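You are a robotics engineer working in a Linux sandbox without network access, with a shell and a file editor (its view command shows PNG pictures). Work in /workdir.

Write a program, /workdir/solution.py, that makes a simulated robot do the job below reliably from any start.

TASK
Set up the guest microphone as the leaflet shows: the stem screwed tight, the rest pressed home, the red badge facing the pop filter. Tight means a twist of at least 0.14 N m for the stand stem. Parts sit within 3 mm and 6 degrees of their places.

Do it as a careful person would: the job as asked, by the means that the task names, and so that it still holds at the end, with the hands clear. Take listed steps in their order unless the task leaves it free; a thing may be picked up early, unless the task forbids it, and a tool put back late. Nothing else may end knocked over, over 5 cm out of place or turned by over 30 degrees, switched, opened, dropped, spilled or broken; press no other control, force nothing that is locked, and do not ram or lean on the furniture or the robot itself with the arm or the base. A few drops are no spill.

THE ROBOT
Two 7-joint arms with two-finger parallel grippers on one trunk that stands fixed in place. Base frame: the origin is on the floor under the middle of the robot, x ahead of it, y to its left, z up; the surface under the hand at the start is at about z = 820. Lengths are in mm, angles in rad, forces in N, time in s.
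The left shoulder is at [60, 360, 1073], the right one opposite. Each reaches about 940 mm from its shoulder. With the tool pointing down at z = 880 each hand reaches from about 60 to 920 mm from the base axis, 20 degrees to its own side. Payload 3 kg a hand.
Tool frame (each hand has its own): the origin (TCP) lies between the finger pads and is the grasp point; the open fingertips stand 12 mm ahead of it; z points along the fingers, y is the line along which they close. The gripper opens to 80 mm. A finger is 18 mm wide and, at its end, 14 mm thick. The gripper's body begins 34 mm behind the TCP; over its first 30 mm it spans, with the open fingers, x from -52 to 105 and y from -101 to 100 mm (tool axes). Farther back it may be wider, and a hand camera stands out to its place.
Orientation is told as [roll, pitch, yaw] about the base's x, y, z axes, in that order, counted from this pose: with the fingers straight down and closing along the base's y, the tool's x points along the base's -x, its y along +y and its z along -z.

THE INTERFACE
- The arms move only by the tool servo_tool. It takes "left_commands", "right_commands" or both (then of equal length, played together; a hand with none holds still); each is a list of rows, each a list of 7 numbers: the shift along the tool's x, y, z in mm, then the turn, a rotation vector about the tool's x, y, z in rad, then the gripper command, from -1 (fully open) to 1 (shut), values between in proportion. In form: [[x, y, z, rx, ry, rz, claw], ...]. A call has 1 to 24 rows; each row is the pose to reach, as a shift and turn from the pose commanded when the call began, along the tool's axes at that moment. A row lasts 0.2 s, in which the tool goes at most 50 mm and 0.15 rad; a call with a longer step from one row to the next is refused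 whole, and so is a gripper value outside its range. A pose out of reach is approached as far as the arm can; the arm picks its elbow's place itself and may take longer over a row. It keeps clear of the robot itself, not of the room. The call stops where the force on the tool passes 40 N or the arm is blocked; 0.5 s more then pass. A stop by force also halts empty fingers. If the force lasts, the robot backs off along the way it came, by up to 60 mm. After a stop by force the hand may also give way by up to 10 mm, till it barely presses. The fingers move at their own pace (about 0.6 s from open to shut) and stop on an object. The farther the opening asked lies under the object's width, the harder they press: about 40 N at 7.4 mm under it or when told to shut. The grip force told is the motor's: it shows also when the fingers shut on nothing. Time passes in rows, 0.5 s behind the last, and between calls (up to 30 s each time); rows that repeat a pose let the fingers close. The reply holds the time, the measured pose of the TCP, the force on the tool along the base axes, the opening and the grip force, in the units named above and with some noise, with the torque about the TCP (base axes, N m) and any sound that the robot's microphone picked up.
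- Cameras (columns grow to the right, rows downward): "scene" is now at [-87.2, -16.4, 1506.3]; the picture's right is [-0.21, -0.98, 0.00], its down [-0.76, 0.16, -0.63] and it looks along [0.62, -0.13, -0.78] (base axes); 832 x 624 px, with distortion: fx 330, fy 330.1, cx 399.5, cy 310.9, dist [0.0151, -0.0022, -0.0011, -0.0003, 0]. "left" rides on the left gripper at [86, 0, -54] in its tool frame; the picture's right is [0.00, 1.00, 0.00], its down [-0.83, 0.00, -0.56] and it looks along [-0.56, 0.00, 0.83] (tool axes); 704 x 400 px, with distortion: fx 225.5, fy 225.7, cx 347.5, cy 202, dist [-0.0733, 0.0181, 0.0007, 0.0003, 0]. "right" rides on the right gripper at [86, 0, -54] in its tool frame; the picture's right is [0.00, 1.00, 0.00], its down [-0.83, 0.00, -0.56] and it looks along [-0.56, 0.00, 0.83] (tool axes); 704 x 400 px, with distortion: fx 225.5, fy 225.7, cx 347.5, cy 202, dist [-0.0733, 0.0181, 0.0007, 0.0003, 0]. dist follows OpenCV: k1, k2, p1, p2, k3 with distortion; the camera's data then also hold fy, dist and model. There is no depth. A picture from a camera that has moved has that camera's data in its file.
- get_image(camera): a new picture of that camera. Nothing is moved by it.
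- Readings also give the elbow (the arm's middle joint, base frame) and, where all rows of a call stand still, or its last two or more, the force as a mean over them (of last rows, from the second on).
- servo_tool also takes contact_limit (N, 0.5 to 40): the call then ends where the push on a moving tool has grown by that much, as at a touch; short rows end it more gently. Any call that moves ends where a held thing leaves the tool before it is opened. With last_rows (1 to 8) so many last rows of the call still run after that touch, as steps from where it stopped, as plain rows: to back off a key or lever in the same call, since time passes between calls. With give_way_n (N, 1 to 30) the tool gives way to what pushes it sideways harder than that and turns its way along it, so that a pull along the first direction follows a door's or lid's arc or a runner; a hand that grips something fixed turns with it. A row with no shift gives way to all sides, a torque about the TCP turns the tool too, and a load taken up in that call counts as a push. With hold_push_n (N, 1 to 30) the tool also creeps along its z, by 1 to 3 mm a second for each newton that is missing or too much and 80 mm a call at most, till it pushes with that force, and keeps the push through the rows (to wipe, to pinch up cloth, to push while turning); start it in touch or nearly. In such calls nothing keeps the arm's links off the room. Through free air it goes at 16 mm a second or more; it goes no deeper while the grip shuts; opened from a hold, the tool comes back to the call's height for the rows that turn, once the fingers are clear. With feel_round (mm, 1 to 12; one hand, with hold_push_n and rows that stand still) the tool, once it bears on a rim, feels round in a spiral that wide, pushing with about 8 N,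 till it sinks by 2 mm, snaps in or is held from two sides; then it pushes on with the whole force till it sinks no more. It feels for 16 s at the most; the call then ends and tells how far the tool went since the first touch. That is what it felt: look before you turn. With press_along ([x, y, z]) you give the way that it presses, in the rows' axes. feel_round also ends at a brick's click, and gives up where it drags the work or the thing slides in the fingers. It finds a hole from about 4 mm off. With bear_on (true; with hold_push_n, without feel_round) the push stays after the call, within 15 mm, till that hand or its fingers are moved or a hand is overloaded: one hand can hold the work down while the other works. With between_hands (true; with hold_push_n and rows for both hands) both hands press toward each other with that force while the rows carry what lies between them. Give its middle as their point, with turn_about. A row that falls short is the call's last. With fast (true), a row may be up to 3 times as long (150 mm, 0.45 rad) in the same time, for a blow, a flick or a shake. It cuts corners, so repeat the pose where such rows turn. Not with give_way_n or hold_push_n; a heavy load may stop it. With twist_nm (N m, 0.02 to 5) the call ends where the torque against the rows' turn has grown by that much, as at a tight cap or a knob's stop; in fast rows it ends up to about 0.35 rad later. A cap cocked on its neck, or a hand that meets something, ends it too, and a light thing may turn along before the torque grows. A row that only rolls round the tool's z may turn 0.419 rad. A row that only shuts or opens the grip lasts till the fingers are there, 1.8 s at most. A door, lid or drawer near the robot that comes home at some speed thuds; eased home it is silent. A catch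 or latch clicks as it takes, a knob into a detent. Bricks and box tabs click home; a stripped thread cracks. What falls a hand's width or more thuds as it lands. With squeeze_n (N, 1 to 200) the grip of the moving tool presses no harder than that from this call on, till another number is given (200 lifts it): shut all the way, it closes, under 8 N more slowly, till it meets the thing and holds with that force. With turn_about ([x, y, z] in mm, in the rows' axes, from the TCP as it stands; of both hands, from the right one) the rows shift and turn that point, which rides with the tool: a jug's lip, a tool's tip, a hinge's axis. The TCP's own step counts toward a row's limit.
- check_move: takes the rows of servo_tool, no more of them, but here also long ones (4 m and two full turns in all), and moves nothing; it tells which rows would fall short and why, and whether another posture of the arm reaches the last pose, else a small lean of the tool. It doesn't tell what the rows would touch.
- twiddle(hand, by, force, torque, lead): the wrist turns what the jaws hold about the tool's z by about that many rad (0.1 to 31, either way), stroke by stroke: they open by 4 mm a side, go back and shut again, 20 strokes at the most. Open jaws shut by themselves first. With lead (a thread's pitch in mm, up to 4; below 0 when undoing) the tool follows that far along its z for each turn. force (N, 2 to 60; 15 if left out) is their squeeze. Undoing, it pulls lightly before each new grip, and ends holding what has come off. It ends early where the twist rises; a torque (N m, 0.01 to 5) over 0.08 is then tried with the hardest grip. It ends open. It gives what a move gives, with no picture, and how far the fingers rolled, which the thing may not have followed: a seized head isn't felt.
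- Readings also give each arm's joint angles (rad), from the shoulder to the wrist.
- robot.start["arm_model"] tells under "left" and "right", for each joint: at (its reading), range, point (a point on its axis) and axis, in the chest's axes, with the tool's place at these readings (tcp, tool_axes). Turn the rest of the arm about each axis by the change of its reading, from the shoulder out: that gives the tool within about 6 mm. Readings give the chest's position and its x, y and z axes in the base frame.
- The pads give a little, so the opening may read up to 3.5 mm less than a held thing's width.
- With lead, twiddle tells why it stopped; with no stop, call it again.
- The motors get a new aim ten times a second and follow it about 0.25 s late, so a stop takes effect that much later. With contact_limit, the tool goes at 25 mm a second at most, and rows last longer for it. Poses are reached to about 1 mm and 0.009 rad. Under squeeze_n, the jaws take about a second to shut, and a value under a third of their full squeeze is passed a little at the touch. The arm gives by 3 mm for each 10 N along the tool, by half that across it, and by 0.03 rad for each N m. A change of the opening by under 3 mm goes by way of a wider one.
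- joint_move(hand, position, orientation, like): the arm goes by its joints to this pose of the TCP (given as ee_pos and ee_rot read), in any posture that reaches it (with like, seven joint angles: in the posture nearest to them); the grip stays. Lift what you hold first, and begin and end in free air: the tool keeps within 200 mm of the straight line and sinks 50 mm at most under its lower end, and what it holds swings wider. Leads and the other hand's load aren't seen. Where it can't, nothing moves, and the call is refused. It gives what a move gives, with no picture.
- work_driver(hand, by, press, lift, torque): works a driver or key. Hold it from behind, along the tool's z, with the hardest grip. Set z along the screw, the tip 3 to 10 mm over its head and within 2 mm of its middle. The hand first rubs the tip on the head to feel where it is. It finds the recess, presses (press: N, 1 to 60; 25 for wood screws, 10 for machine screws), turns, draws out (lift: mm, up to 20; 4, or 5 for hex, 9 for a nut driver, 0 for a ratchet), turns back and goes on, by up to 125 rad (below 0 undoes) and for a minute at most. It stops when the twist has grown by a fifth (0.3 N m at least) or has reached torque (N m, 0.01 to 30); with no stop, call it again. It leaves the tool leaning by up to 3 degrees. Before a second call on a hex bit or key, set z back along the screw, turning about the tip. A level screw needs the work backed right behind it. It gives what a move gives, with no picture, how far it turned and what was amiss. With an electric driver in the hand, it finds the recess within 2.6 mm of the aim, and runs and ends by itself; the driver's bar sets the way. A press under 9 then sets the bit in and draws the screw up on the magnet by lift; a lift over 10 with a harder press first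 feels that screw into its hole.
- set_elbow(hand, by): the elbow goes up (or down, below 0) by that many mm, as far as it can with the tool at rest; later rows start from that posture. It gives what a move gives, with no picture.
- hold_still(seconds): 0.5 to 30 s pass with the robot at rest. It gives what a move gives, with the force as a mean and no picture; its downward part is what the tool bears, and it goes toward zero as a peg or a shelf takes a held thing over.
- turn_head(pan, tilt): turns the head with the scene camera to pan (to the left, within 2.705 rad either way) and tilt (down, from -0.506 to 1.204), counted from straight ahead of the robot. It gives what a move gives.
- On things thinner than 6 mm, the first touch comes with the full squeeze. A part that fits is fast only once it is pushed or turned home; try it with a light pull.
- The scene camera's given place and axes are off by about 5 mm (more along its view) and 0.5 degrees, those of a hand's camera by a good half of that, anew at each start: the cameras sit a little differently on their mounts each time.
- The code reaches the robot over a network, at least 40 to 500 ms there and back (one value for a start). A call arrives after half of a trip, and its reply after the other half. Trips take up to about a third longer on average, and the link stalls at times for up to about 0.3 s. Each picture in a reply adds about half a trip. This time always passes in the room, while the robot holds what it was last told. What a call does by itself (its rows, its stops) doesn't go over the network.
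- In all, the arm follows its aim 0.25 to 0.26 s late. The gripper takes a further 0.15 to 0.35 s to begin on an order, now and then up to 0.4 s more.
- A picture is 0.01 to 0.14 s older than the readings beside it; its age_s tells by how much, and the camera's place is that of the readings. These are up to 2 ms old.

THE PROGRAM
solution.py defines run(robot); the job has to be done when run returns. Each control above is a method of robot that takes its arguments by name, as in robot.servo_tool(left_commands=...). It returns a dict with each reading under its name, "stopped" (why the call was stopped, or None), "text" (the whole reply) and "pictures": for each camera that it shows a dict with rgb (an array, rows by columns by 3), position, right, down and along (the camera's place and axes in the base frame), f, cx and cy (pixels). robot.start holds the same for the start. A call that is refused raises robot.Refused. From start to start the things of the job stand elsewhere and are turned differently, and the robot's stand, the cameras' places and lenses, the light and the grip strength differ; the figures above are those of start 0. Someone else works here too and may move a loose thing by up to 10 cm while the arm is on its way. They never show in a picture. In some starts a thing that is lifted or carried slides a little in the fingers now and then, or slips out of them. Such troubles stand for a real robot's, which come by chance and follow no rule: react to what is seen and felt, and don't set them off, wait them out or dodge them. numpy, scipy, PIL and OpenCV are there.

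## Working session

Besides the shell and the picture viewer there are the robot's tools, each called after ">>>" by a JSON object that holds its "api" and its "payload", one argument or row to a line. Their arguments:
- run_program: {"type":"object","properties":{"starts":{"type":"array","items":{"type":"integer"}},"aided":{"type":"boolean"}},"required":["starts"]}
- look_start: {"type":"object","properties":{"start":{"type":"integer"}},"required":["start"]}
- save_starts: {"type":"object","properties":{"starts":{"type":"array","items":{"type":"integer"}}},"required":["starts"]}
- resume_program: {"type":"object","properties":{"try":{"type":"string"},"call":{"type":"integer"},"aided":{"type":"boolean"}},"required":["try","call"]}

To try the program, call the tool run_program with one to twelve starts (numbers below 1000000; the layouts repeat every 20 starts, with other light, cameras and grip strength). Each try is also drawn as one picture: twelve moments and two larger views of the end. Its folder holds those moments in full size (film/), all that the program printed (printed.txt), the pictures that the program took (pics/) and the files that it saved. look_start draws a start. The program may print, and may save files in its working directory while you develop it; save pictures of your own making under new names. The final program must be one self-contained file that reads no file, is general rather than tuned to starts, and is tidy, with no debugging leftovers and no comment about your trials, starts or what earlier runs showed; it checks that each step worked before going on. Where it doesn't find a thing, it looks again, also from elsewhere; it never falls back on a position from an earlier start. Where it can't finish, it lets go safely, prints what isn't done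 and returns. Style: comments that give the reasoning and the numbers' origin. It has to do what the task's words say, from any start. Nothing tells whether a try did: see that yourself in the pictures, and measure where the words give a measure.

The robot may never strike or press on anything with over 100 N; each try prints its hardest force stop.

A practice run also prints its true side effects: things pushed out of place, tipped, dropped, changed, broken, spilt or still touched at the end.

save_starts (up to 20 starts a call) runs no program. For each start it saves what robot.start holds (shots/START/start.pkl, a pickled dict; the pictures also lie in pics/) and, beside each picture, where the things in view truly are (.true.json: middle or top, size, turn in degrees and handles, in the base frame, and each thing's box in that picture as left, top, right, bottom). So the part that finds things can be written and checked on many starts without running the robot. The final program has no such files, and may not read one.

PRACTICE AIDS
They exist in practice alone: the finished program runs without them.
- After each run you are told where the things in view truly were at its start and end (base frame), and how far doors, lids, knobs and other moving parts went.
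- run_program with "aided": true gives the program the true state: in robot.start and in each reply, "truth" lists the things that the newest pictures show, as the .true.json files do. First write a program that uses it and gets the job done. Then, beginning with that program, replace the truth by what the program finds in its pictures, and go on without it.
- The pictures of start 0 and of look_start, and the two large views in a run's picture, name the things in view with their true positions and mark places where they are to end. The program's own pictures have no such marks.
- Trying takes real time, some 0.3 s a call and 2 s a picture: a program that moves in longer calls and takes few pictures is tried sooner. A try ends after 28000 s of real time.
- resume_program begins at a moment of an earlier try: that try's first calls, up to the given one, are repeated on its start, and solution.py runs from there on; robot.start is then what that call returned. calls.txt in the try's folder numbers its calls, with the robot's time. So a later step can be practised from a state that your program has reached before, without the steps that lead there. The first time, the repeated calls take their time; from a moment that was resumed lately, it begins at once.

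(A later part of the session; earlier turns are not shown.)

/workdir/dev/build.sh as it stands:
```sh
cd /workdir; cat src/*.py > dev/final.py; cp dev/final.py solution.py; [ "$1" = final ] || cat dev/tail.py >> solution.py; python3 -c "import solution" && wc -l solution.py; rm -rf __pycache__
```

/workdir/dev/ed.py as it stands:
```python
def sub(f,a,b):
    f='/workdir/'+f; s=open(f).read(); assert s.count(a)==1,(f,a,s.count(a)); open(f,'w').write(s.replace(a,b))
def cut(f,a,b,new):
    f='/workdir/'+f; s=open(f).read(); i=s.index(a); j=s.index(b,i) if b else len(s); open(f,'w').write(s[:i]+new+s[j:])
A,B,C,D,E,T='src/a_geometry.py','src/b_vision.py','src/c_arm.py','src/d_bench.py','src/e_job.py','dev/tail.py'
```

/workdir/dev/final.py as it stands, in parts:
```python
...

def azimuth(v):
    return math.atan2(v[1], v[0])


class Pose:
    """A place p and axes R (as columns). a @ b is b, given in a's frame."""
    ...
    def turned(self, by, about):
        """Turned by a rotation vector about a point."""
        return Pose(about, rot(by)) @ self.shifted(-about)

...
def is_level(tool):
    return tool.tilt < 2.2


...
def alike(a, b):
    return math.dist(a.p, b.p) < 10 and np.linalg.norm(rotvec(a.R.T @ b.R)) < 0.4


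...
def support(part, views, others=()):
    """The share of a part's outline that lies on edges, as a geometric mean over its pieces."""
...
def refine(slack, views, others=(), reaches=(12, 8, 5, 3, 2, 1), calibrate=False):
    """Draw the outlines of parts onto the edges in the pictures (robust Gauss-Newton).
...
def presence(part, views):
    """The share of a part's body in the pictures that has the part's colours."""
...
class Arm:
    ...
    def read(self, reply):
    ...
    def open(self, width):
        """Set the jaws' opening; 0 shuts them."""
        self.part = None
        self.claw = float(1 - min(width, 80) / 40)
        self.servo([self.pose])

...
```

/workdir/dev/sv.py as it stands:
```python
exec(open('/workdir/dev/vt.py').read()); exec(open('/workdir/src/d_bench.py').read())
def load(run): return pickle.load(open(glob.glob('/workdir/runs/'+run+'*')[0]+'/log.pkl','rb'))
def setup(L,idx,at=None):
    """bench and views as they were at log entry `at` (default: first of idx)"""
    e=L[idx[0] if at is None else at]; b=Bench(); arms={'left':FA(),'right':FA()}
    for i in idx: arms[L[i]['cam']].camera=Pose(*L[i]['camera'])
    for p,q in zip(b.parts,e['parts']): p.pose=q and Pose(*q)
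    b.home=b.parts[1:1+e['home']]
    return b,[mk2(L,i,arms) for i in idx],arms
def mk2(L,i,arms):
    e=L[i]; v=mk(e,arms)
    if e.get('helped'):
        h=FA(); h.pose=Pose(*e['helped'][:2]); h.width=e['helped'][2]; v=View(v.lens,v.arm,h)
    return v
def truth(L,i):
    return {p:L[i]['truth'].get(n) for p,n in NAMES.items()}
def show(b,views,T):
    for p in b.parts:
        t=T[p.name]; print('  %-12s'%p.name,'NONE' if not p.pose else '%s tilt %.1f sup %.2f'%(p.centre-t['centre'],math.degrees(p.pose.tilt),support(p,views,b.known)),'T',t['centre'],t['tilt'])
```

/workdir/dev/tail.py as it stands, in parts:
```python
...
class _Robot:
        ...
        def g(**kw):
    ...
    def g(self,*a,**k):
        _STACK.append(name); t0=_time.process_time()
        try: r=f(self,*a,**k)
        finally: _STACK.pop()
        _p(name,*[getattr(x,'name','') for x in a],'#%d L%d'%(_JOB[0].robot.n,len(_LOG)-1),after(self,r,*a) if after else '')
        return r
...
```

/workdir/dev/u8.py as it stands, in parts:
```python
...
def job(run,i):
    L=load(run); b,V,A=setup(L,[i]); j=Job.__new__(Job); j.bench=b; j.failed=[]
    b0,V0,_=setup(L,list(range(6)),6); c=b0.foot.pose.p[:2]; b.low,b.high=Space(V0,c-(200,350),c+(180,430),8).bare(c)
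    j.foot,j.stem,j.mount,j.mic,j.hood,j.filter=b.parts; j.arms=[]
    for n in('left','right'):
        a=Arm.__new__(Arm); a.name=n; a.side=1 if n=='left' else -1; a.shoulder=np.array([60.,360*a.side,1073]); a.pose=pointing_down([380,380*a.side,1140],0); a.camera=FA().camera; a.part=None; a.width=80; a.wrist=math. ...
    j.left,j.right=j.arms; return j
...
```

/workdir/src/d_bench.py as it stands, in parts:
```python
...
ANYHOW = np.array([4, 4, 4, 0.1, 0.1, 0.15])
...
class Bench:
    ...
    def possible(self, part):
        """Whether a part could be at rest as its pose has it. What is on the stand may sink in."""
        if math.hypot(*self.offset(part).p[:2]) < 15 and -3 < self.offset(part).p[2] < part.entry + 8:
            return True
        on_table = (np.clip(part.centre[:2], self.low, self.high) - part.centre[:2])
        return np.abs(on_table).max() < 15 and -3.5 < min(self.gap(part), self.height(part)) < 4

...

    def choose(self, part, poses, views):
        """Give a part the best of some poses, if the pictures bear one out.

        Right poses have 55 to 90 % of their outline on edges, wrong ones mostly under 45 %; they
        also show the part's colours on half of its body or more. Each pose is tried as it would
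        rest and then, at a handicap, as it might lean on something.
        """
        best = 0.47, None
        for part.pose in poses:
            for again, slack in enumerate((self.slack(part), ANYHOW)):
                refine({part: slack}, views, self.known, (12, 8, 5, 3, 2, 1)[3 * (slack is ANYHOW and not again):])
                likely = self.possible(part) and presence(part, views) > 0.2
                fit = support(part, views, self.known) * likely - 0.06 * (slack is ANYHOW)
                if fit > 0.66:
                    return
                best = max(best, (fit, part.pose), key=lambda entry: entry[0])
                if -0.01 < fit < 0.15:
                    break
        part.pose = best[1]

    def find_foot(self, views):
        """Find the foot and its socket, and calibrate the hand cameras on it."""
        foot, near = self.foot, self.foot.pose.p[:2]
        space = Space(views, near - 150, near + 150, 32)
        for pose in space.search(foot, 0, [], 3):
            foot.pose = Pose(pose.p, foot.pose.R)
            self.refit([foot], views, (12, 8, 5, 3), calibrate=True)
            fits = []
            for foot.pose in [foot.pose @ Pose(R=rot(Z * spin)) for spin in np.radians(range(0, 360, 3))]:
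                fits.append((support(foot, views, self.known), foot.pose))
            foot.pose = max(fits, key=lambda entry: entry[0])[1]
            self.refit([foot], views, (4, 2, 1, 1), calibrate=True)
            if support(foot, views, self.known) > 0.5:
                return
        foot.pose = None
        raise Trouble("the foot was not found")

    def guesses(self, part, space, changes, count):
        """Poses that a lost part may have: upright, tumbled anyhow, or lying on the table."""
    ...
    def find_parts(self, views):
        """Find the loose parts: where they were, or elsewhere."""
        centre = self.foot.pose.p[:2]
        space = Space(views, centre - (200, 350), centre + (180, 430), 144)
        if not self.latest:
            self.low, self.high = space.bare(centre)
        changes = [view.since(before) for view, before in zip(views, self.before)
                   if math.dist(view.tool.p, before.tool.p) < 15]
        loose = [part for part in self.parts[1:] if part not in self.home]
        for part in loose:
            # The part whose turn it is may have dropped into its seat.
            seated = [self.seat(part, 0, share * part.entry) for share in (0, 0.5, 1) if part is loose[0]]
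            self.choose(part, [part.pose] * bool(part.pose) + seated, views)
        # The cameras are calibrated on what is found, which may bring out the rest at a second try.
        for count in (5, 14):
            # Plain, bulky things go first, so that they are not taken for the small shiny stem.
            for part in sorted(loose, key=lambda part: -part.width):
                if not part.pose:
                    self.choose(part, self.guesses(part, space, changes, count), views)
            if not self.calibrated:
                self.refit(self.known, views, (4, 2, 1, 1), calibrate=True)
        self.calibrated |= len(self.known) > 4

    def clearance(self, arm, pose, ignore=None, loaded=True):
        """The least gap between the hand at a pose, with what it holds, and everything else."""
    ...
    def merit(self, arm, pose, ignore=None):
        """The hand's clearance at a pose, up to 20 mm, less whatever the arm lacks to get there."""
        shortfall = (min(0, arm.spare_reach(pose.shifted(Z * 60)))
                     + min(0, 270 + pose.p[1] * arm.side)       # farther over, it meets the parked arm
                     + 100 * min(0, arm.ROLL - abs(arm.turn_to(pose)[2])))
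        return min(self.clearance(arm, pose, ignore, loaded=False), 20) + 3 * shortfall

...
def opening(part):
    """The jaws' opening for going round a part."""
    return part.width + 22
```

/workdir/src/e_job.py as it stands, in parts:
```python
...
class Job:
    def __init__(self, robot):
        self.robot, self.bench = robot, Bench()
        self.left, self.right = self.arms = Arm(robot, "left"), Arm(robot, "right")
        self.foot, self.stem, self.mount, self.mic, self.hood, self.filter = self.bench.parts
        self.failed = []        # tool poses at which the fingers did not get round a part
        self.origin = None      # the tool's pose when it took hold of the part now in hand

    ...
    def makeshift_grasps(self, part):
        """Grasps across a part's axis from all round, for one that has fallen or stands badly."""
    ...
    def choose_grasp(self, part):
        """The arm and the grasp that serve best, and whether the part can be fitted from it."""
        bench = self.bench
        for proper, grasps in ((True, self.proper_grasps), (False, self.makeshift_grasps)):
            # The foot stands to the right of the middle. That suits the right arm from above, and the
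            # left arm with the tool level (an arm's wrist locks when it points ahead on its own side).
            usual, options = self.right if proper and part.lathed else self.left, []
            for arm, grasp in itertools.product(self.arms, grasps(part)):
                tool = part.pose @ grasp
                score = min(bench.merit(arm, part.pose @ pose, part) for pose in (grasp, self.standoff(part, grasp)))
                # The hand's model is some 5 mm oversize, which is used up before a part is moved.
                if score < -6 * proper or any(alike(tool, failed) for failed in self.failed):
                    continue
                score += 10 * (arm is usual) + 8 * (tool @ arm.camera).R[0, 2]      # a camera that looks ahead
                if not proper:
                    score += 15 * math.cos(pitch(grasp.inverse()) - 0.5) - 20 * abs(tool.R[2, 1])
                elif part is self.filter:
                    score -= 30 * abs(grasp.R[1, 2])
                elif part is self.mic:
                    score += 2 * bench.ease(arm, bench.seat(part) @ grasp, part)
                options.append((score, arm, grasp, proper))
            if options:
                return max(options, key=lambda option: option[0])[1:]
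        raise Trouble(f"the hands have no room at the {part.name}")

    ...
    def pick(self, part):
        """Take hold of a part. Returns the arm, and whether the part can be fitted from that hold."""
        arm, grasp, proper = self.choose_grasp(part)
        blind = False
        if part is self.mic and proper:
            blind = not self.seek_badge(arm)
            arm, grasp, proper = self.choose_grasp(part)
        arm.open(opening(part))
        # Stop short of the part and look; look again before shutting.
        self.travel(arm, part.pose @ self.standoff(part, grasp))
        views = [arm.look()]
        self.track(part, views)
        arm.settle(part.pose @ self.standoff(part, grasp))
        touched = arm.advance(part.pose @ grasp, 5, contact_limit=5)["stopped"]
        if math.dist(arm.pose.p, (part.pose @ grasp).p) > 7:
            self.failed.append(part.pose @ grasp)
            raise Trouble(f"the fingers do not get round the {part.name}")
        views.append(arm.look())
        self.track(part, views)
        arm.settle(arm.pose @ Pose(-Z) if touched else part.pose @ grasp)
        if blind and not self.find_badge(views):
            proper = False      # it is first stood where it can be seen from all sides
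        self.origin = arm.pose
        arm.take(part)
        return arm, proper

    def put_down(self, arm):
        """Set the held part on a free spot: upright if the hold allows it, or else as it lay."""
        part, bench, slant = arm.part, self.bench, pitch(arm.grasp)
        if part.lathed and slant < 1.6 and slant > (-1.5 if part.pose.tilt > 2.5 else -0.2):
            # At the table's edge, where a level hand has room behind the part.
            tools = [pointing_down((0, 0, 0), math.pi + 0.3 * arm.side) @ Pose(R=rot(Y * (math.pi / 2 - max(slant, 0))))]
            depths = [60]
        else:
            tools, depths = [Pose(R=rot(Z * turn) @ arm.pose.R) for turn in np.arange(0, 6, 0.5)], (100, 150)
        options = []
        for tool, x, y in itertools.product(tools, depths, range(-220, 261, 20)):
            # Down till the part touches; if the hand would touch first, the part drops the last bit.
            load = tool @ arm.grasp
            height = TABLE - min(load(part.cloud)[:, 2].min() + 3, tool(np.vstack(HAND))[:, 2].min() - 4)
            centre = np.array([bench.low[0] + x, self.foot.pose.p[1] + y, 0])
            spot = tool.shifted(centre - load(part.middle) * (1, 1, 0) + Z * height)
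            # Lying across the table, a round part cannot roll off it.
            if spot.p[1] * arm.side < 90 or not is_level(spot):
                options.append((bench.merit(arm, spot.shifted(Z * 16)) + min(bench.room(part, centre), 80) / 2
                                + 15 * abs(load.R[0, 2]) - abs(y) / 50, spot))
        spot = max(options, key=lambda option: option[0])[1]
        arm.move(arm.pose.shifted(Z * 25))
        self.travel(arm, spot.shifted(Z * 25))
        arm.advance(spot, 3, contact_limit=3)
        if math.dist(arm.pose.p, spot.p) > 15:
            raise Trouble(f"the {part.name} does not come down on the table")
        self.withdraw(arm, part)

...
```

```bash
cd /workdir; grep -rh -A3 "check_move" runs/*/printed.txt 2>/dev/null | head -5 | cut -c1-300; cat > dev/u11.py <<'E'
exec(open('/workdir/dev/u8.py').read().split("if __name__")[0])
def last(run):
    return len(load(run))-1
for run,i in [('032_start40',-1),('032_start44',-1),('032_start49',-1),('032_start55',-1),('028_start111',30),('027_start109',22)]:
    if i<0: i=last(run)
    j=job(run,i); b=j.bench; p=b.parts[len(b.home)+1]
    print(run,p.name,(p.centre-j.foot.pose.p).round(),'tilt %.0f az %.0f'%(math.degrees(p.pose.tilt),math.degrees(azimuth(p.pose.R[:,2]))),'high',round(b.high[0]-j.foot.pose.p[0]))
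    for extra in (0,4,8):
        G=[g@Pose(-Z*extra) for g in j.makeshift_grasps(p)]
        c=[(b.clearance(j.left,p.pose@g,p),k) for k,g in enumerate(G)]; v,k=max(c); t=p.pose@G[k]
        print('   extra',extra,len(G),'clear %.0f'%v,'tool tilt %.0f'%(180-math.degrees(t.tilt)),'z %.0f'%t.p[2],'merit',[round(max(b.merit(a,p.pose@g,p) for g in G)) for a in j.arms])
E
python3 dev/u11.py
```

```text
032_start40 stem [-78. -45.  17.] tilt 108 az -147 high 132
   extra 0 44 clear -6 tool tilt 17 z 844 merit [-6, -8]
   extra 4 44 clear -6 tool tilt 17 z 848 merit [-6, -8]
   extra 8 44 clear -5 tool tilt 22 z 847 merit [-5, -5]
032_start44 microphone [ 110. -182.   20.] tilt 89 az -80 high 134
   extra 0 72 clear -41 tool tilt 23 z 845 merit [-63, -41]
   extra 4 72 clear -38 tool tilt 23 z 849 merit [-56, -38]
   extra 8 72 clear -35 tool tilt 23 z 852 merit [-49, -35]
032_start49 stem [-34. 103.  12.] tilt 91 az 103 high 132
   extra 0 18 clear -3 tool tilt 39 z 839 merit [-3, -7]
   extra 4 18 clear -3 tool tilt 39 z 842 merit [-3, -6]
   extra 8 18 clear -3 tool tilt 29 z 845 merit [-3, -4]
032_start55 stem [-63.  78.  15.] tilt 109 az 134 high 136
   extra 0 24 clear -4 tool tilt 20 z 841 merit [-4, -4]
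   extra 4 24 clear -4 tool tilt 20 z 845 merit [-4, -4]
   extra 8 24 clear -4 tool tilt 20 z 849 merit [-4, -4]
028_start111 shock mount [22. 37. 40.] tilt 68 az 57 high 143
   extra 0 192 clear 0 tool tilt 24 z 864 merit [0, 0]
   extra 4 192 clear 0 tool tilt 24 z 868 merit [0, 0]
   extra 8 192 clear 2 tool tilt 27 z 871 merit [2, 2]
027_start109 stem [99.  2. 13.] tilt 90 az 93 high 132
   extra 0 18 clear -56 tool tilt 10 z 837 merit [-56, -56]
   extra 4 18 clear -54 tool tilt 10 z 840 merit [-54, -54]
   extra 8 18 clear -52 tool tilt 10 z 844 merit [-52, -52]
```

```bash
cd /workdir; python3 - <<'E'
exec(open('dev/ed.py').read())
cut(D,'''    def choose(self, part, poses, views):''','''    def find_foot''','''    def rate(self, part, pose, views):
        """How well the pictures bear out a pose, and that pose refined.

        Right poses have 55 to 90 % of their outline on edges, wrong ones mostly under 45 %; they
        also show the part's colours on half of its body or more. A pose is tried as it would
        rest and then, at a handicap, as it might lean on something.
        """
        part.pose, fits = pose, []
        for slack in (self.slack(part), ANYHOW):
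            reaches = (3, 2, 1) if slack is ANYHOW and not fits else (12, 8, 5, 3, 2, 1)
            refine({part: slack}, views, self.known, reaches)
            likely = self.possible(part) and presence(part, views) > 0.2
            fit = support(part, views, self.known) * likely - 0.06 * (slack is ANYHOW)
            fits.append((fit, part.pose))
            if fit > 0.66 or 0 <= fit < 0.15:
                break
        return max(fits, key=first)

    def choose(self, part, poses, views, either_way=False):
        """Give a part the best of some poses, or None. either_way also tries that one end for end."""
        best = 0.47, None
        for pose in poses:
            best = max(best, self.rate(part, pose, views), key=first)
            if best[0] > 0.66:
                break
        if either_way and best[1]:
            flipped = best[1] @ Pose().turned(X * math.pi, part.middle)
            best = max(best, self.rate(part, flipped, views), key=first)
        part.pose = best[1]

''')
sub(D,"self.choose(part, self.guesses(part, space, changes, count), views)","self.choose(part, self.guesses(part, space, changes, count), views, bool(changes))")
sub(A,'''def azimuth(v):''','''def first(entry):
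    return entry[0]


def azimuth(v):''')
import re
for f in (B,D,E):
    s=open(f).read(); s=re.sub(r"key=lambda (entry|option): (entry|option)\[0\]","key=first",s); open(f,'w').write(s)
sub(E,'''                # The hand's model is some 5 mm oversize, which is used up before a part is moved.
                if score < -6 * proper or any(alike(tool, failed) for failed in self.failed):
''','''                # The hand's model is some 6 mm oversize.
                if score < -6 or any(alike(tool, pose) for hand, pose in self.failed if hand is arm):
''')
sub(E,"        self.failed = []        # tool poses at which the fingers did not get round a part","        self.failed = []        # arms and tool poses with which a part was not reached")
sub(E,'''        arm.open(opening(part))
        # Stop short''','''        self.failed.append((arm, part.pose @ grasp))        # till the fingers are round the part
        arm.open(opening(part))
        # Stop short''')
sub(E,'''            self.failed.append(part.pose @ grasp)
''','')
sub(E,'''        self.origin = arm.pose
''','''        self.failed.pop()
        self.origin = arm.pose
''')
sub(E,'''            # Lying across the table, a round part cannot roll off it.
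            if spot.p[1] * arm.side < 90 or not is_level(spot):
''','''            # A hand that points ahead on its own side would fold the arm against the trunk.
            if spot.p[1] * arm.side < 90 or spot.R[0, 2] < 0.3:
                # Lying across the table, a round part cannot roll off it.
''')
E
sh dev/build.sh; cat > dev/u12.py <<'E'
exec(open('/workdir/dev/sv.py').read())
for run,g0,name in [('032_start43',98,4),('032_start43',0,4),('032_start45',0,4),('032_start45',0,2),('032_start45',0,1),('031_start42',0,4),('031_start42',0,2),('028_start114',25,2),('028_start112',31,2)]:
    L=load(run); g=list(range(g0,g0+6)); b,V,A=setup(L,g,g0+6); p=b.parts[name]; pose=p.pose; T=truth(L,g[-1])[p.name]
    for a in A.values(): a.camera=Pose(*[e for e in L[6:] if A[e['cam']] is a][0]['camera'])
    out=[]
    for q in (pose,pose@Pose().turned(X*math.pi,p.middle)):
        f,p.pose=b.rate(p,q,V); out.append('%.2f t%.0f e%.1f'%(f,math.degrees(p.pose.tilt),np.linalg.norm(p.centre-T['centre'])))
    print(run,p.name,'true tilt',T['tilt'],out)
E
python3 dev/u12.py; python3 dev/u2.py + 032_start4[35] | cut -c1-120
```

```text
1437 solution.py
032_start43 foam hood true tilt 139 ['0.68 t40 e8.8', '0.67 t140 e2.3']
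032_start43 foam hood true tilt 0 ['0.89 t0 e0.3', '0.47 t180 e6.8']
032_start45 foam hood true tilt 0 ['0.85 t0 e0.3', '0.38 t180 e6.3']
032_start45 shock mount true tilt 0 ['0.90 t0 e0.5', '0.44 t180 e8.1']
032_start45 stem true tilt 0 ['0.67 t0 e0.6', '0.28 t178 e0.9']
031_start42 foam hood true tilt 0 ['0.69 t0 e2.4', '0.46 t180 e2.9']
031_start42 shock mount true tilt 0 ['0.77 t0 e1.7', '0.41 t180 e4.9']
028_start114 shock mount true tilt 64 ['0.81 t65 e0.9', '-0.06 t114 e2.7']
028_start112 shock mount true tilt 65 ['0.70 t65 e0.5', '-0.06 t110 e1.3']Traceback (most recent call last):
  File "/workdir/dev/u2.py", line 17, in <module>
    try: b.find_foot(V); b.find_parts(V)
         ~~~~~~~~~~~^^^
  File "<string>", line 116, in find_foot
TypeError: 'bool' object is not callable
```

```bash
cd /workdir && ls && ls src dev && wc -l src/*.py && cat dev/drop.txt && grep -n "first" src/*.py | head -60
```

```text
all.txt
dev
pics
runs
shots
solution.py
src
start0
trace.txt
view
dev:
aid.py
base.py
build.sh
cal.pkl
col.py
drop.txt
drop_off.txt
e1.py
e10.py
e2.py
e3.py
e4.py
e5.py
e6.py
e7.py
e8.py
e9.py
ed.py
final.py
g1.py
g2.py
kin.py
logv.py
pick.py
shape.py
sheet.py
src_026
sum.py
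sv.py
t1.py
t2.py
t3.py
t4.py
t5.py
t6.py
t7.py
t8.py
t9.py
tail.py
u1.py
u10.py
u11.py
u12.py
u2.py
u3.py
u4.py
u5.py
u6.py
u7.py
u8.py
u9.py
vis0.py
vt.py

src:
a_geometry.py
b_vision.py
c_arm.py
d_bench.py
e_job.py
  194 src/a_geometry.py
  353 src/b_vision.py
  124 src/c_arm.py
  230 src/d_bench.py
  444 src/e_job.py
 1345 total
stem,10,70
microphone,10,80
foam hood,10,60
pop filter,0,70src/a_geometry.py:45:def first(entry):
src/a_geometry.py:127:        self.entry = entry              # how far over that seat it first meets the stand
src/b_vision.py:335:        likely = np.exp(-((spots - spots.mean(0)) ** 2).sum(1) / 600 ** 2)     # the middle goes first
src/d_bench.py:92:        return max(fits, key=first)
src/d_bench.py:98:            best = max(best, self.rate(part, pose, views), key=first)
src/d_bench.py:103:            best = max(best, self.rate(part, flipped, views), key=first)
src/d_bench.py:116:            foot.pose = max(fits, key=first)[1]
src/d_bench.py:150:            # Plain, bulky things go first, so that they are not taken for the small shiny stem.
src/e_job.py:155:                return max(options, key=first)[1:]
src/e_job.py:190:            proper = False      # it is first stood where it can be seen from all sides
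src/e_job.py:207:            # Down till the part touches; if the hand would touch first, the part drops the last bit.
src/e_job.py:217:        spot = max(options, key=first)[1]
src/e_job.py:237:        fit, part.pose = max(fits, key=first)
src/e_job.py:302:        """The first yaw and the length of a clockwise stroke round the stud that has room."""
src/e_job.py:308:        first, last = max(((a, b) for a in range(50) for b in range(a + 11, 50) if b - a <= 10 * longest),
src/e_job.py:311:        return yaws[first], yaws[first] - yaws[last]
```

```bash
cd /workdir && cat src/a_geometry.py src/b_vision.py
```

```text
"""Set up the guest microphone as its leaflet shows.

The stem is screwed on the foot's stud, the shock mount pressed on the stem, the
microphone seated in the mount with its badge toward the foot's side socket, the
foam hood pressed on the microphone and the pop filter pressed into the socket.

Parts are found by matching solid models against pictures from the hand cameras.
A held part is measured again just over its seat, because it may have slid.
Lengths are in mm, angles in rad, forces in N, all in the base frame unless said.
"""
import contextlib
import copy
import itertools
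import math

import cv2
import numpy as np
from scipy.spatial import ConvexHull, cKDTree
from scipy.spatial.transform import Rotation

TABLE = 820.0                       # height of the work surface, as the task gives it
X, Y, Z = np.eye(3)
TOOL_DOWN = np.diag([-1.0, 1.0, -1.0])   # the tool's axes at roll = pitch = yaw = 0
ACROSS = np.array([Z, -Y, X]).T          # the tool's axes along a part's x, the camera toward its top


class Trouble(Exception):
    """A step went wrong in a way that a new look and a new attempt may mend."""


# ---------------------------------------------------------------------- geometry

def rot(vector):
    return Rotation.from_rotvec(vector).as_matrix()


def rotvec(matrix):
    return Rotation.from_matrix(matrix).as_rotvec()


def wrap(angle):
    return (angle + math.pi) % math.tau - math.pi


def first(entry):
    return entry[0]


def azimuth(v):
    return math.atan2(v[1], v[0])


class Pose:
    """A place p and axes R (as columns). a @ b is b, given in a's frame."""

    def __init__(self, p=(0, 0, 0), R=np.eye(3)):
        self.p, self.R = np.array(p, float), R

    def __matmul__(self, other):
        return Pose(self.p + self.R @ other.p, self.R @ other.R)

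    def __call__(self, points):
        return np.asarray(points) @ self.R.T + self.p

    def inverse(self):
        return Pose(-self.p @ self.R, self.R.T)

    def shifted(self, by):
        return Pose(self.p + by, self.R)

    def turned(self, by, about):
        """Turned by a rotation vector about a point."""
        return Pose(about, rot(by)) @ self.shifted(-about)

    @property
    def tilt(self):
        return math.acos(np.clip(self.R[2, 2], -1, 1))


def pointing_down(p, yaw):
    return Pose(p, rot(Z * yaw) @ TOOL_DOWN)


def is_level(tool):
    return tool.tilt < 2.2


def hanging(tool):
    """A tool's pose after it has been swung to point down, about the line along which it closes."""
    return pointing_down(tool.p, azimuth(tool.R[:, 1]) - math.pi / 2)


def pitch(grasp):
    """How far under the level a tool points when the part that it holds is upright."""
    return math.atan2(-grasp.R[2, 2], grasp.R[0, 2])


def alike(a, b):
    return math.dist(a.p, b.p) < 10 and np.linalg.norm(rotvec(a.R.T @ b.R)) < 0.4


def box(x, y, z):
    return np.array([[a, b, c] for a in x for b in y for c in z], float)


def lathe(*profile):
    """Points on a solid of revolution about z, from its (radius, height) corners."""
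    rings = [profile[0]]
    for a, b in zip(profile, profile[1:]):
        rings += list(np.linspace(a, b, math.ceil(math.dist(a, b) / 15) + 1)[1:])
    turn = np.linspace(0, math.tau, 60, endpoint=False)
    return np.vstack([np.c_[r * np.cos(turn), r * np.sin(turn), 0 * turn + z] for r, z in rings])


# ------------------------------------------------------------------------- parts

class Part:
    """A rigid thing made of convex pieces, each with a colour. z is its own axis."""

    def __init__(self, name, pieces, details=(), rests=(), seat=None, entry=0, grip=0, width=0,
                 symmetry=0, lathed=True):
        self.name = name
        self.pieces = [cloud for _, cloud in pieces]
        self.details = list(details)    # outlines that are seen in front of the part's own body
        self.rests = rests              # tilts of its axis at which it can rest on a table
        self.seat = seat                # where it belongs, in the foot's frame
        self.entry = entry              # how far over that seat it first meets the stand
        self.grip, self.width = grip, width     # height and width at which it is held
        self.symmetry = symmetry        # how many spins about its axis are right there; 0 for all
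        self.lathed = lathed            # its outline is the same however it is spun
        self.pose = None                # None while its place is unknown
        self.cloud = np.vstack(self.pieces + self.details)[::3]
        self.middle = (self.cloud.min(0) + self.cloud.max(0)) / 2
        self.radii = np.ptp(self.cloud, axis=0)[[2, 2, 1]] / 2      # its levers about its own axes
        self.planes = [np.unique(ConvexHull(cloud).equations.round(4), axis=0) for cloud in self.pieces]

        # Probes for the colour match: well inside each coloured piece, and in the air round the part.
        random, inside = np.random.default_rng(0), []
        for cloud, planes in zip(self.pieces, self.planes):
            trial = random.uniform(cloud.min(0), cloud.max(0), (300, 3))
            inside.append(trial[(trial @ planes[:, :3].T + planes[:, 3]).max(1) < -1.5][:50])
        self.core = [(colour, probes) for (colour, _), probes in zip(pieces, inside) if colour]
        self.body = np.vstack([probes[:15 + 25 * bool(colour)] for (colour, _), probes in zip(pieces, inside)])
        trial = random.uniform(self.cloud.min(0) - 14, self.cloud.max(0) + 14, (3000, 3))
        self.shell = trial[np.abs(self.distance(trial) - 9) < 5]

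    def distance(self, points):
        """Roughly how far points, given in the part's frame, lie outside it."""
        return np.min([(points @ planes[:, :3].T + planes[:, 3]).max(-1) for planes in self.planes], 0)

    @property
    def centre(self):
        return self.pose(self.middle)

    def misspin(self, spin):
        """How far a spin about its axis is from one that is right for its seat."""
        return abs(wrap(spin * self.symmetry)) / max(self.symmetry, 1)


SOCKET = np.array([56.0, 0, 0])     # the foot's x axis points at its side socket


def make_parts():
    """The kit, measured from pictures: the foot, then the parts in the leaflet's order."""
    flat = math.pi / 2
    disc = lathe((40, -7), (40, 7)) @ rot(Y * flat).T + Z * 168
    return [
        Part("foot", [("dark", lathe((72, 0), (72, 10.2), (67.3, 14), (15, 18)))],
             details=[lathe((9, 14), (9, 50)) + SOCKET, lathe((5.4, 50)) + SOCKET],
             rests=[0], lathed=False),
        Part("stem", [(None, lathe((12.4, 0), (12.4, 46.8))),
                      ("steel", lathe((9, 46.8), (9, 58))),
                      ("steel", lathe((6.1, 58), (6.1, 68.7), (4.6, 71)))],
             rests=[0, flat], seat=Pose(Z * 26), entry=10, grip=38, width=24.5),
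        # On its side the mount rests on its ring and either its neck or its cup.
        Part("shock mount", [(None, lathe((13.8, 0), (13.8, 17.2))),
                             ("black", lathe((21.9, 17.2), (21.9, 50))),
                             (None, lathe((28.7, 31), (28.7, 39)))],
             rests=[0, flat - 0.45, flat + 0.55, math.pi],
             seat=Pose(Z * 84), entry=13, grip=36, width=56.3),
        Part("microphone", [("beige", lathe((18, 0), (18, 75.3))),
                            (None, lathe((21.4, 75.3), (21.4, 78.3))),
                            ("steel", lathe((18.2, 78.3), (18.2, 122.3), (14.5, 127.5)))],
             rests=[0, flat], seat=Pose(Z * 104), entry=30, grip=100, width=36, symmetry=1),
        Part("foam hood", [("orange", lathe((27.2, 0), (27.2, 50.4), (23.8, 58.2), (15.9, 62)))],
             rests=[0, flat, math.pi], seat=Pose(Z * 182.5), entry=50, grip=38, width=54),
        # Peg, handle, rod and disc; the disc's normal is the part's x axis.
        Part("pop filter", [(None, lathe((4.5, 0), (4.5, 20))),
                            ("dark", lathe((6.35, 20), (6.35, 72))),
                            (None, lathe((3, 72), (3, 129))),
                            ("dark", disc)],
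             rests=[flat], seat=Pose(SOCKET + Z * 30), entry=20, grip=48, width=12.6,
             symmetry=2, lathed=False),
    ]


# ------------------------------------------------------------------------ seeing

# Colours as ranges of warmth, log(red / blue), and of log brightness, both counted from the
# table's wood in the same picture, which takes out the camera's cast and exposure.
COLOURS = {
    "wood": ((-0.13, 0.25), (-1.3, 0.6)),
    "dark": ((-0.9, -0.2), (-9, 0)),
    "black": ((-0.9, -0.1), (-9, -0.85)),
    "steel": ((-0.9, -0.12), (-0.9, 9)),
    "beige": ((-0.38, -0.06), (-0.75, 0.7)),
    "orange": ((0.45, 9), (-9, 9)),
}


def fingers(width):
    """Convex pieces of both fingers in the tool frame, a little oversize."""
    pad = box((-10.5, 10.5), (-0.5, 15), (-11, 13.5))
    shank = np.vstack([box((-10.5, 10.5), (3, 16), [-6]), box((-13, 13), (12, 34), [-40])])
    return [(piece + Y * width / 2) * (1, side, 1) for piece in (pad, shank) for side in (1, -1)]


def covers(hull, spots, margin):
    """Which spots lie inside a convex polygon that is grown by a margin."""
    side = np.roll(hull, -1, 0) - hull
    side /= np.linalg.norm(side, axis=1)[:, None] + 1e-12
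    normal = np.c_[side[:, 1], -side[:, 0]]
    return (spots @ normal.T - (hull * normal).sum(1) < margin).all(1)


def camera_pose(picture):
    axes = np.array([picture[axis] for axis in ("right", "down", "along")], float).T
    return Pose(picture["position"], rot(rotvec(axes)))


class View:
    """One picture. A hand camera's place is worked out from the tool's, which is read exactly."""

    def __init__(self, picture, arm=None, helped=None):
        self.lens, self.arm = picture, arm
        self.image = cv2.GaussianBlur(picture["rgb"].astype(np.float32), (0, 0), 0.7)
        self.open = np.zeros(self.image.shape[:2], np.uint8)    # pixels that show the room
        self.open[4:-4, 4:-4] = 1
        if arm:
            self.tool = arm.pose
            self.open[358:] = 0                                 # the gripper's body
            for hand in filter(None, (arm, helped)):            # its own fingers, and the other's
                for piece in fingers(hand.width):
                    corners = self.project(hand.pose(piece)).astype(np.int32)
                    cv2.fillConvexPoly(self.open, cv2.convexHull(corners), 0)
        log = np.log(self.image + 6)
        warmth, light = log[..., 0] - log[..., 2], log.mean(2)
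        # Wood is the commonest colour that is clearly warmer than the picture's greys.
        lit = warmth[light > 3.3]
        counts, bins = np.histogram(lit, 35, (0.25, 0.95))
        counts = np.convolve(counts, [1, 2, 3, 2, 1], "same") * (bins[1:] - np.percentile(lit, 8) - 0.2).clip(0, 0.2)
        wood = np.abs(warmth - bins[counts.argmax()] - 0.01) < 0.06
        warmth, light = warmth - np.median(warmth[wood]), light - np.percentile(light[wood], 60)
        self.tone = np.dstack([warmth, light])
        self.masks = {name: ((w[0] < warmth) & (warmth < w[1]) & (b[0] < light) & (light < b[1])
                             ).astype(np.uint8) for name, (w, b) in COLOURS.items()}
        # About 0.75 on the badge and 0 on grey, beige, wood and orange.
        self.redness = log[..., 0] - 2 * log[..., 1] + log[..., 2]

    def since(self, before):
        """A copy that shows only what has come into view since a picture from the same place."""
        square = (self.camera @ Pose(Z * 300))(box((-200, 200), (-150, 150), [0]))
        shift = cv2.getPerspectiveTransform(*(view.project(square).astype(np.float32) for view in (before, self)))
        change = np.abs(self.tone - cv2.warpPerspective(before.tone, shift, self.open.shape[::-1])).max(2)
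        # Grain makes changes of up to 0.1. A shadow on wood is still wood.
        new = cv2.medianBlur((change > 0.2) & ~self.masks["wood"] & 1, 3)
        view = copy.copy(self)
        view.masks = {"new": new, "wood": self.masks["wood"]}
        view.image = cv2.GaussianBlur(np.dstack([new * np.float32(50)] * 3), (0, 0), 1)
        return view

    @property
    def camera(self):
        return self.tool @ self.arm.camera if self.arm else camera_pose(self.lens)

    def scale(self, point):
        """Pixels per mm at a point."""
        return self.lens["f"] / np.linalg.norm(point - self.camera.p)

    def flatten(self, points):
        """Base-frame points on the ideal image plane, one unit before the camera."""
        local = self.camera.inverse()(points)
        return local[..., :2] / np.maximum(local[..., 2:], 1.0)

    def project(self, points):
        k1, k2, p1, p2, k3 = self.lens["dist"]
        x, y = np.moveaxis(np.clip(self.flatten(points), -3, 3), -1, 0)
        r2 = x * x + y * y
        gain = 1 + r2 * (k1 + r2 * (k2 + r2 * k3))
        u = x * gain + 2 * p1 * x * y + p2 * (r2 + 2 * x * x)
        v = y * gain + 2 * p2 * x * y + p1 * (r2 + 2 * y * y)
        return np.stack([u * self.lens["f"] + self.lens["cx"], v * self.lens["fy"] + self.lens["cy"]], -1)

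    def pixels(self, points):
        """Row and column indices of points; those outside land on the closed border."""
        spot = np.rint(self.project(points)).astype(np.int32)
        rows, columns = self.open.shape
        return spot[..., 1].clip(0, rows - 1), spot[..., 0].clip(0, columns - 1)

    def hull(self, points):
        """Indices of the points on a convex piece's outline, in order, and their flat places."""
        flat = self.flatten(points)
        order = cv2.convexHull(flat.astype(np.float32) * 1000, returnPoints=False).ravel()
        return order, flat[order]

    def outline(self, part, others):
        """Points about 3 pixels apart on the visible outline of a part, with outward normals."""
        clouds = [part.pose(cloud) for cloud in part.pieces + part.details]
        hulls = [self.hull(cloud) for cloud in clouds]
        eye = self.camera.p
        front = [self.hull(other.pose(cloud))[1] for other in others for cloud in other.pieces
                 if other is not part and np.linalg.norm(other.pose(cloud.mean(0)) - eye)
                 < np.linalg.norm(part.centre - eye)]
        points, normals, owners = [], [], []
        for k, (cloud, (order, _)) in enumerate(zip(clouds, hulls)):
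            ring = cloud[np.r_[order, order[0]]]
            length = np.r_[0, np.linalg.norm(np.diff(self.project(ring), axis=0), axis=1).cumsum()]
            at = np.linspace(0, length[-1], int(np.clip(length[-1] / 3, 8, 200)), endpoint=False)
            here, ahead = (np.array([np.interp(at + d, length, c) for c in ring.T]).T for d in (0, 0.3))
            along = self.project(ahead) - self.project(here)
            along /= np.linalg.norm(along, axis=1)[:, None] + 1e-9
            own = [h for j, (_, h) in enumerate(hulls) if j != k and k < len(part.pieces)]
            seen, flat = self.open[self.pixels(here)] > 0, self.flatten(here)
            for hull in own + front:
                seen &= ~covers(hull, flat, 0.006)
            points.append(here[seen])
            normals.append(np.c_[along[:, 1], -along[:, 0]][seen])
            owners += [k] * seen.sum()
        return np.vstack(points), np.vstack(normals), np.array(owners, int)

    def edges(self, points, normals, reach):
        """Offset in pixels and weight of the clearest edge within reach along each normal."""
        steps = np.arange(-reach - 1, reach + 1.1, 0.5)
        line = self.project(points)[:, None] + normals[:, None] * steps[:, None]
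        profile = 0
        for aside in (-1.2, 0, 1.2):
            where = (line + aside * normals[:, None, ::-1] * (1, -1)).astype(np.float32)
            profile = profile + cv2.remap(self.image, where, None, cv2.INTER_LINEAR) / 3
        slope = np.linalg.norm(profile[:, 2:] - profile[:, :-2], axis=2)
        a, b, c, steps = slope[:, :-2], slope[:, 1:-1], slope[:, 2:], steps[2:-2]
        peaks = b * ((b >= a) & (b >= c))
        best = (peaks * np.exp(-(steps / reach) ** 2)).argmax(1)
        a, b, c, strength = (v[np.arange(len(best)), best] for v in (a, b, c, peaks))
        offset = steps[best] + 0.25 * (a - c) / np.minimum(a - 2 * b + c, -1e-6)
        # Grain and noise make slopes of up to about 2.5 grey levels a pixel.
        return offset.clip(-reach, reach), np.clip((strength - 2.5) / 6, 0, 1)


def support(part, views, others=()):
    """The share of a part's outline that lies on edges, as a geometric mean over its pieces."""
    tally = np.zeros((2, len(part.pieces + part.details)))
    for view in views:
        points, normals, owners = view.outline(part, others)
        if len(points):
            allowed = max(1.3, 0.8 * view.scale(part.centre))      # the models are good to 0.8 mm
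            offset, weight = view.edges(points, normals, round(2.3 * allowed))
            np.add.at(tally[0], owners, 1)
            np.add.at(tally[1], owners, np.sqrt(weight) * np.exp(-(offset / allowed) ** 2))
    seen, on_edge = tally
    if seen.sum() < 20:
        return 0.0
    return math.exp(np.average(np.log((on_edge + 0.5) / (seen + 2)), weights=np.sqrt(seen)))


def refine(slack, views, others=(), reaches=(12, 8, 5, 3, 2, 1), calibrate=False):
    """Draw the outlines of parts onto the edges in the pictures (robust Gauss-Newton).

    slack maps each part to how far it may be off: three shifts and three turns. reaches are the
    distances at which edges are sought, round by round. With calibrate, the places of the hand
    cameras on their tools are fitted as well.
    """
    arms = list(dict.fromkeys(view.arm for view in views)) if calibrate else []
    parts = list(slack)
    # The task gives the hand cameras' errors: about 3 mm and 0.3 degrees.
    stiffness = 1 / np.concatenate([slack[p] for p in parts] + [[3] * 3 + [0.006] * 3] * len(arms)) ** 2
    moved = np.zeros(len(stiffness))
    for reach in reaches:
        rows, found = [np.zeros((0, len(moved)))], [np.zeros((0, 3))]
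        for view in views:
            for k, part in enumerate(parts):
                points, normals, _ = view.outline(part, others)
                if not len(points):
                    continue
                span = round(np.clip(reach * view.scale(part.centre), 2, 20))
                offset, weight = view.edges(points, normals, span)
                pull = np.array([((view.project(points + 0.1 * axis) - view.project(points))
                                  * normals).sum(1) / 0.1 for axis in (X, Y, Z)]).T
                row = np.zeros((len(points), len(moved)))
                lever, axis = np.cross(points - part.centre, pull), part.pose.R[:, 2]
                row[:, 6 * k:6 * k + 6] = np.c_[pull, lever - part.lathed * np.outer(lever @ axis, axis)]
                if calibrate:
                    j, camera = 6 * (len(parts) + arms.index(view.arm)), view.camera
                    row[:, j:j + 6] = -np.c_[pull @ camera.R, np.cross(points - camera.p, pull) @ camera.R]
                rows.append(row)
                found.append(np.c_[offset, weight, 0 * offset + span])
        rows, (offsets, weights, spans) = np.vstack(rows), np.vstack(found).T
        step = np.zeros(len(moved))
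        for _ in range(4):
            trust = weights / (1 + ((offsets - rows @ step) / (0.3 * spans)) ** 2)
            step = np.linalg.solve((rows.T * trust) @ rows + np.diag(stiffness),
                                   rows.T @ (trust * offsets) - stiffness * moved)
        moved += step
        for part, change in zip(parts, step.reshape(-1, 6)):
            part.pose = part.pose.turned(change[3:], part.centre).shifted(change[:3])
        for arm, change in zip(arms, step.reshape(-1, 6)[len(parts):]):
            arm.camera = arm.camera @ Pose(change[:3], rot(change[3:]))


def presence(part, views):
    """The share of a part's body in the pictures that has the part's colours."""
    seen = coloured = 0
    for view, (colour, probes) in itertools.product(views, part.core):
        at = view.pixels(part.pose(probes))
        seen += int(view.open[at].sum())
        coloured += int((view.masks[colour][at] & view.open[at]).sum())
    return coloured / max(seen, 10)


def badge_angle(mic, views):
    """The badge's angle about the microphone's own axis, or None if no picture shows it.

    The badge is a dot of 11 mm whose face lies 19.2 mm from the axis and 55 mm over the base.
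    """
    angle, height = np.meshgrid(np.radians(np.arange(0, 360, 2)), np.arange(48, 63))
    outward = np.stack([np.cos(angle), np.sin(angle), 0 * angle], -1)
    points, pull = mic.pose(19.2 * outward + height[..., None] * Z), 0
    for view in views:
        facing = np.cos(angle - azimuth(mic.pose.inverse()(view.camera.p)))
        red = cv2.remap(view.redness, view.project(points).astype(np.float32), None, cv2.INTER_LINEAR)
        seen = (facing > 0.35) & (view.open[view.pixels(points)] > 0)
        if seen.any():
            weight = (red - np.median(red[seen]) - 0.15).clip(0, 0.2) / 0.2 * seen
            if weight.sum() > 15:       # the whole dot covers about 140 of these points
                pull += (weight * np.exp(1j * angle)).sum() * np.average(facing, weights=weight) ** 4
    return np.angle(pull) if pull else None


def shades(part, pose, spots, margin):
    """Which spots on the table lie under a part, or within a margin of that."""
    hulls = [cv2.convexHull(pose(cloud)[:, :2].astype(np.float32))[:, 0] for cloud in part.pieces]
    return np.any([covers(hull, spots, margin) for hull in hulls], 0)


class Space:
    """What several pictures tell of each cell of a block of space over the table."""

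    CELL = 4.0

    def __init__(self, views, low, high, height):
        self.origin = np.array([*low, TABLE])
        self.shape = tuple(self.index(np.array([*high, TABLE + height]) - self.origin))
        self.cells = self.origin + self.CELL * np.moveaxis(np.indices(self.shape, np.float32), 0, -1)
        seen = np.zeros(self.shape, np.uint8)
        votes = {name: np.zeros(self.shape, np.uint8) for name in views[0].masks}
        for view in views:
            at = view.pixels(self.cells)
            seen += view.open[at]
            for name, mask in view.masks.items():
                votes[name] += (mask & view.open)[at]
        # A cell inside a part has its colour in most pictures (other things may hide it in
        # some). A cell is empty if any picture shows the table's wood through it.
        self.share = {name: v / np.maximum(seen, min(2, len(views))).astype(np.float32)
                      for name, v in votes.items()}
        self.empty = votes["wood"] > 0

    def index(self, offsets):
        return np.rint(offsets / self.CELL).astype(np.int32)

    def mean(self, grid, places, probes):
        """For each place, the mean of a grid at the probes round it."""
        cells = self.index(places - self.origin) + self.index(probes)[:, None]
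        return grid.ravel()[np.ravel_multi_index(tuple(cells.T), self.shape, mode="clip")].mean(1)

    def bare(self, middle):
        """The least and the greatest x and y at which the table's wood shows about a point."""
        wood, (x, y) = self.empty[:, :, 0], (self.cells[:, 0, 0, 0], self.cells[0, :, 0, 1])
        strips = (x, wood[:, np.abs(y - middle[1]) < 120]), (y, wood[np.abs(x - middle[0]) < 120].T)
        return ([np.median(at[strip.argmax(0)]) for at, strip in strips],
                [np.median(at[::-1][strip[::-1].argmax(0)]) for at, strip in strips])

    def taken(self, others, margin):
        """The cells in or near known parts."""
        taken = np.zeros_like(self.empty)
        for other in others:
            close = np.linalg.norm(self.cells[:, :, 0, :2] - other.centre[:2], axis=2) < 120
            taken[close] |= other.distance(other.pose.inverse()(self.cells[close])) < margin
        return taken

    def search_fallen(self, part, others, count):
        """The best few poses, at any slant, in which a part fills what is new in the pictures."""
        new, random = self.share["new"] * ~self.taken(others, 1), np.random.default_rng(0)
        new[:, :, 0] = 0
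        shell = part.shell[:100]

        def score(places, turns):
            def mean(probes):
                cells = self.index((turns.as_matrix() @ probes.T).transpose(1, 0, 2) + (places - self.origin).T[..., None])
                return new.ravel()[np.ravel_multi_index(tuple(cells), self.shape, mode="clip")].mean(1)
            return mean(part.body - part.middle) - 0.5 * mean(shell - part.middle)

        # Random poses through the likeliest cells; the best climb uphill in ever smaller steps.
        weights = new.ravel().astype(float) ** 8 + 1e-12
        turns = Rotation.random(30000, random_state=0)
        places = (random.choice(self.cells.reshape(-1, 3), 30000, p=weights / weights.sum())
                  - turns.apply(random.choice(part.body, 30000) - part.middle))
        scores = score(places, turns)
        best = np.argsort(-scores)[:400]
        places, turns, scores = places[best], turns[best], scores[best]
        for step in np.geomspace(10, 1.5, 150):
            trial = (places + random.normal(0, step / 2, (400, 3)),
                     turns * Rotation.from_rotvec(random.normal(0, step / 2, (400, 3)) / part.radii))
            found = score(*trial)
            better = found > scores
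            if better.any():
                places[better], turns[better], scores[better] = trial[0][better], trial[1][better], found[better]
        best = []
        for k in np.argsort(-scores):
            pose = Pose(places[k], turns[k].as_matrix()) @ Pose(-part.middle)
            if len(best) < count and all(math.dist(pose.p, other.p) > 12 for other in best):
                best.append(pose)
        return best

    def search(self, part, tilt, others, count):
        """The best few poses of a part resting at a tilt: its colours, with air round it."""
        taken = self.taken(others, 6)
        share = {colour: self.share[colour] * ~taken for colour, _ in part.core}
        turns = np.linspace(0, math.tau, 24, endpoint=False) if 0.1 < tilt < 3 else [0]
        spots = self.cells[:, :, 0].reshape(-1, 3)[::1 if len(turns) == 1 else 3]
        likely = np.exp(-((spots - spots.mean(0)) ** 2).sum(1) / 600 ** 2)     # the middle goes first
        tried = []
        for turn in turns:
            R = rot(Z * turn) @ rot(Y * tilt)
            lift = -(part.cloud @ R[2]).min()
            places = spots - (R @ part.middle) * (1, 1, 0) + Z * lift
            scores = np.prod([self.mean(share[colour], places, probes @ R.T)
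                              for colour, probes in part.core], 0) ** (1 / len(part.core)) * likely
            keep = np.argsort(-scores)[:4000]
            shell = part.shell @ R.T        # wood can only show low down and beside a part
            shell = shell[(np.abs(shell[:, 2] + lift - 25) < 25) & ~shades(part, Pose(R=R), shell[:, :2], 4)]
            scores = scores[keep] * self.mean(self.empty | taken, places[keep], shell[:150]) ** 2
            tried += [(scores[k], Pose(places[keep[k]], R)) for k in np.argsort(-scores)[:300]]
        best = []
        for _, pose in sorted(tried, key=lambda entry: -entry[0]):
            if len(best) < count and all(math.dist(pose.p, other.p) > 15 for other in best):
                best.append(pose)
        # The colours do not always tell one end of a lying part from the other.
        return [pose.turned(Z * flip, pose(part.middle)) for pose in best for flip in (0, math.pi)[:len(turns)]]
```

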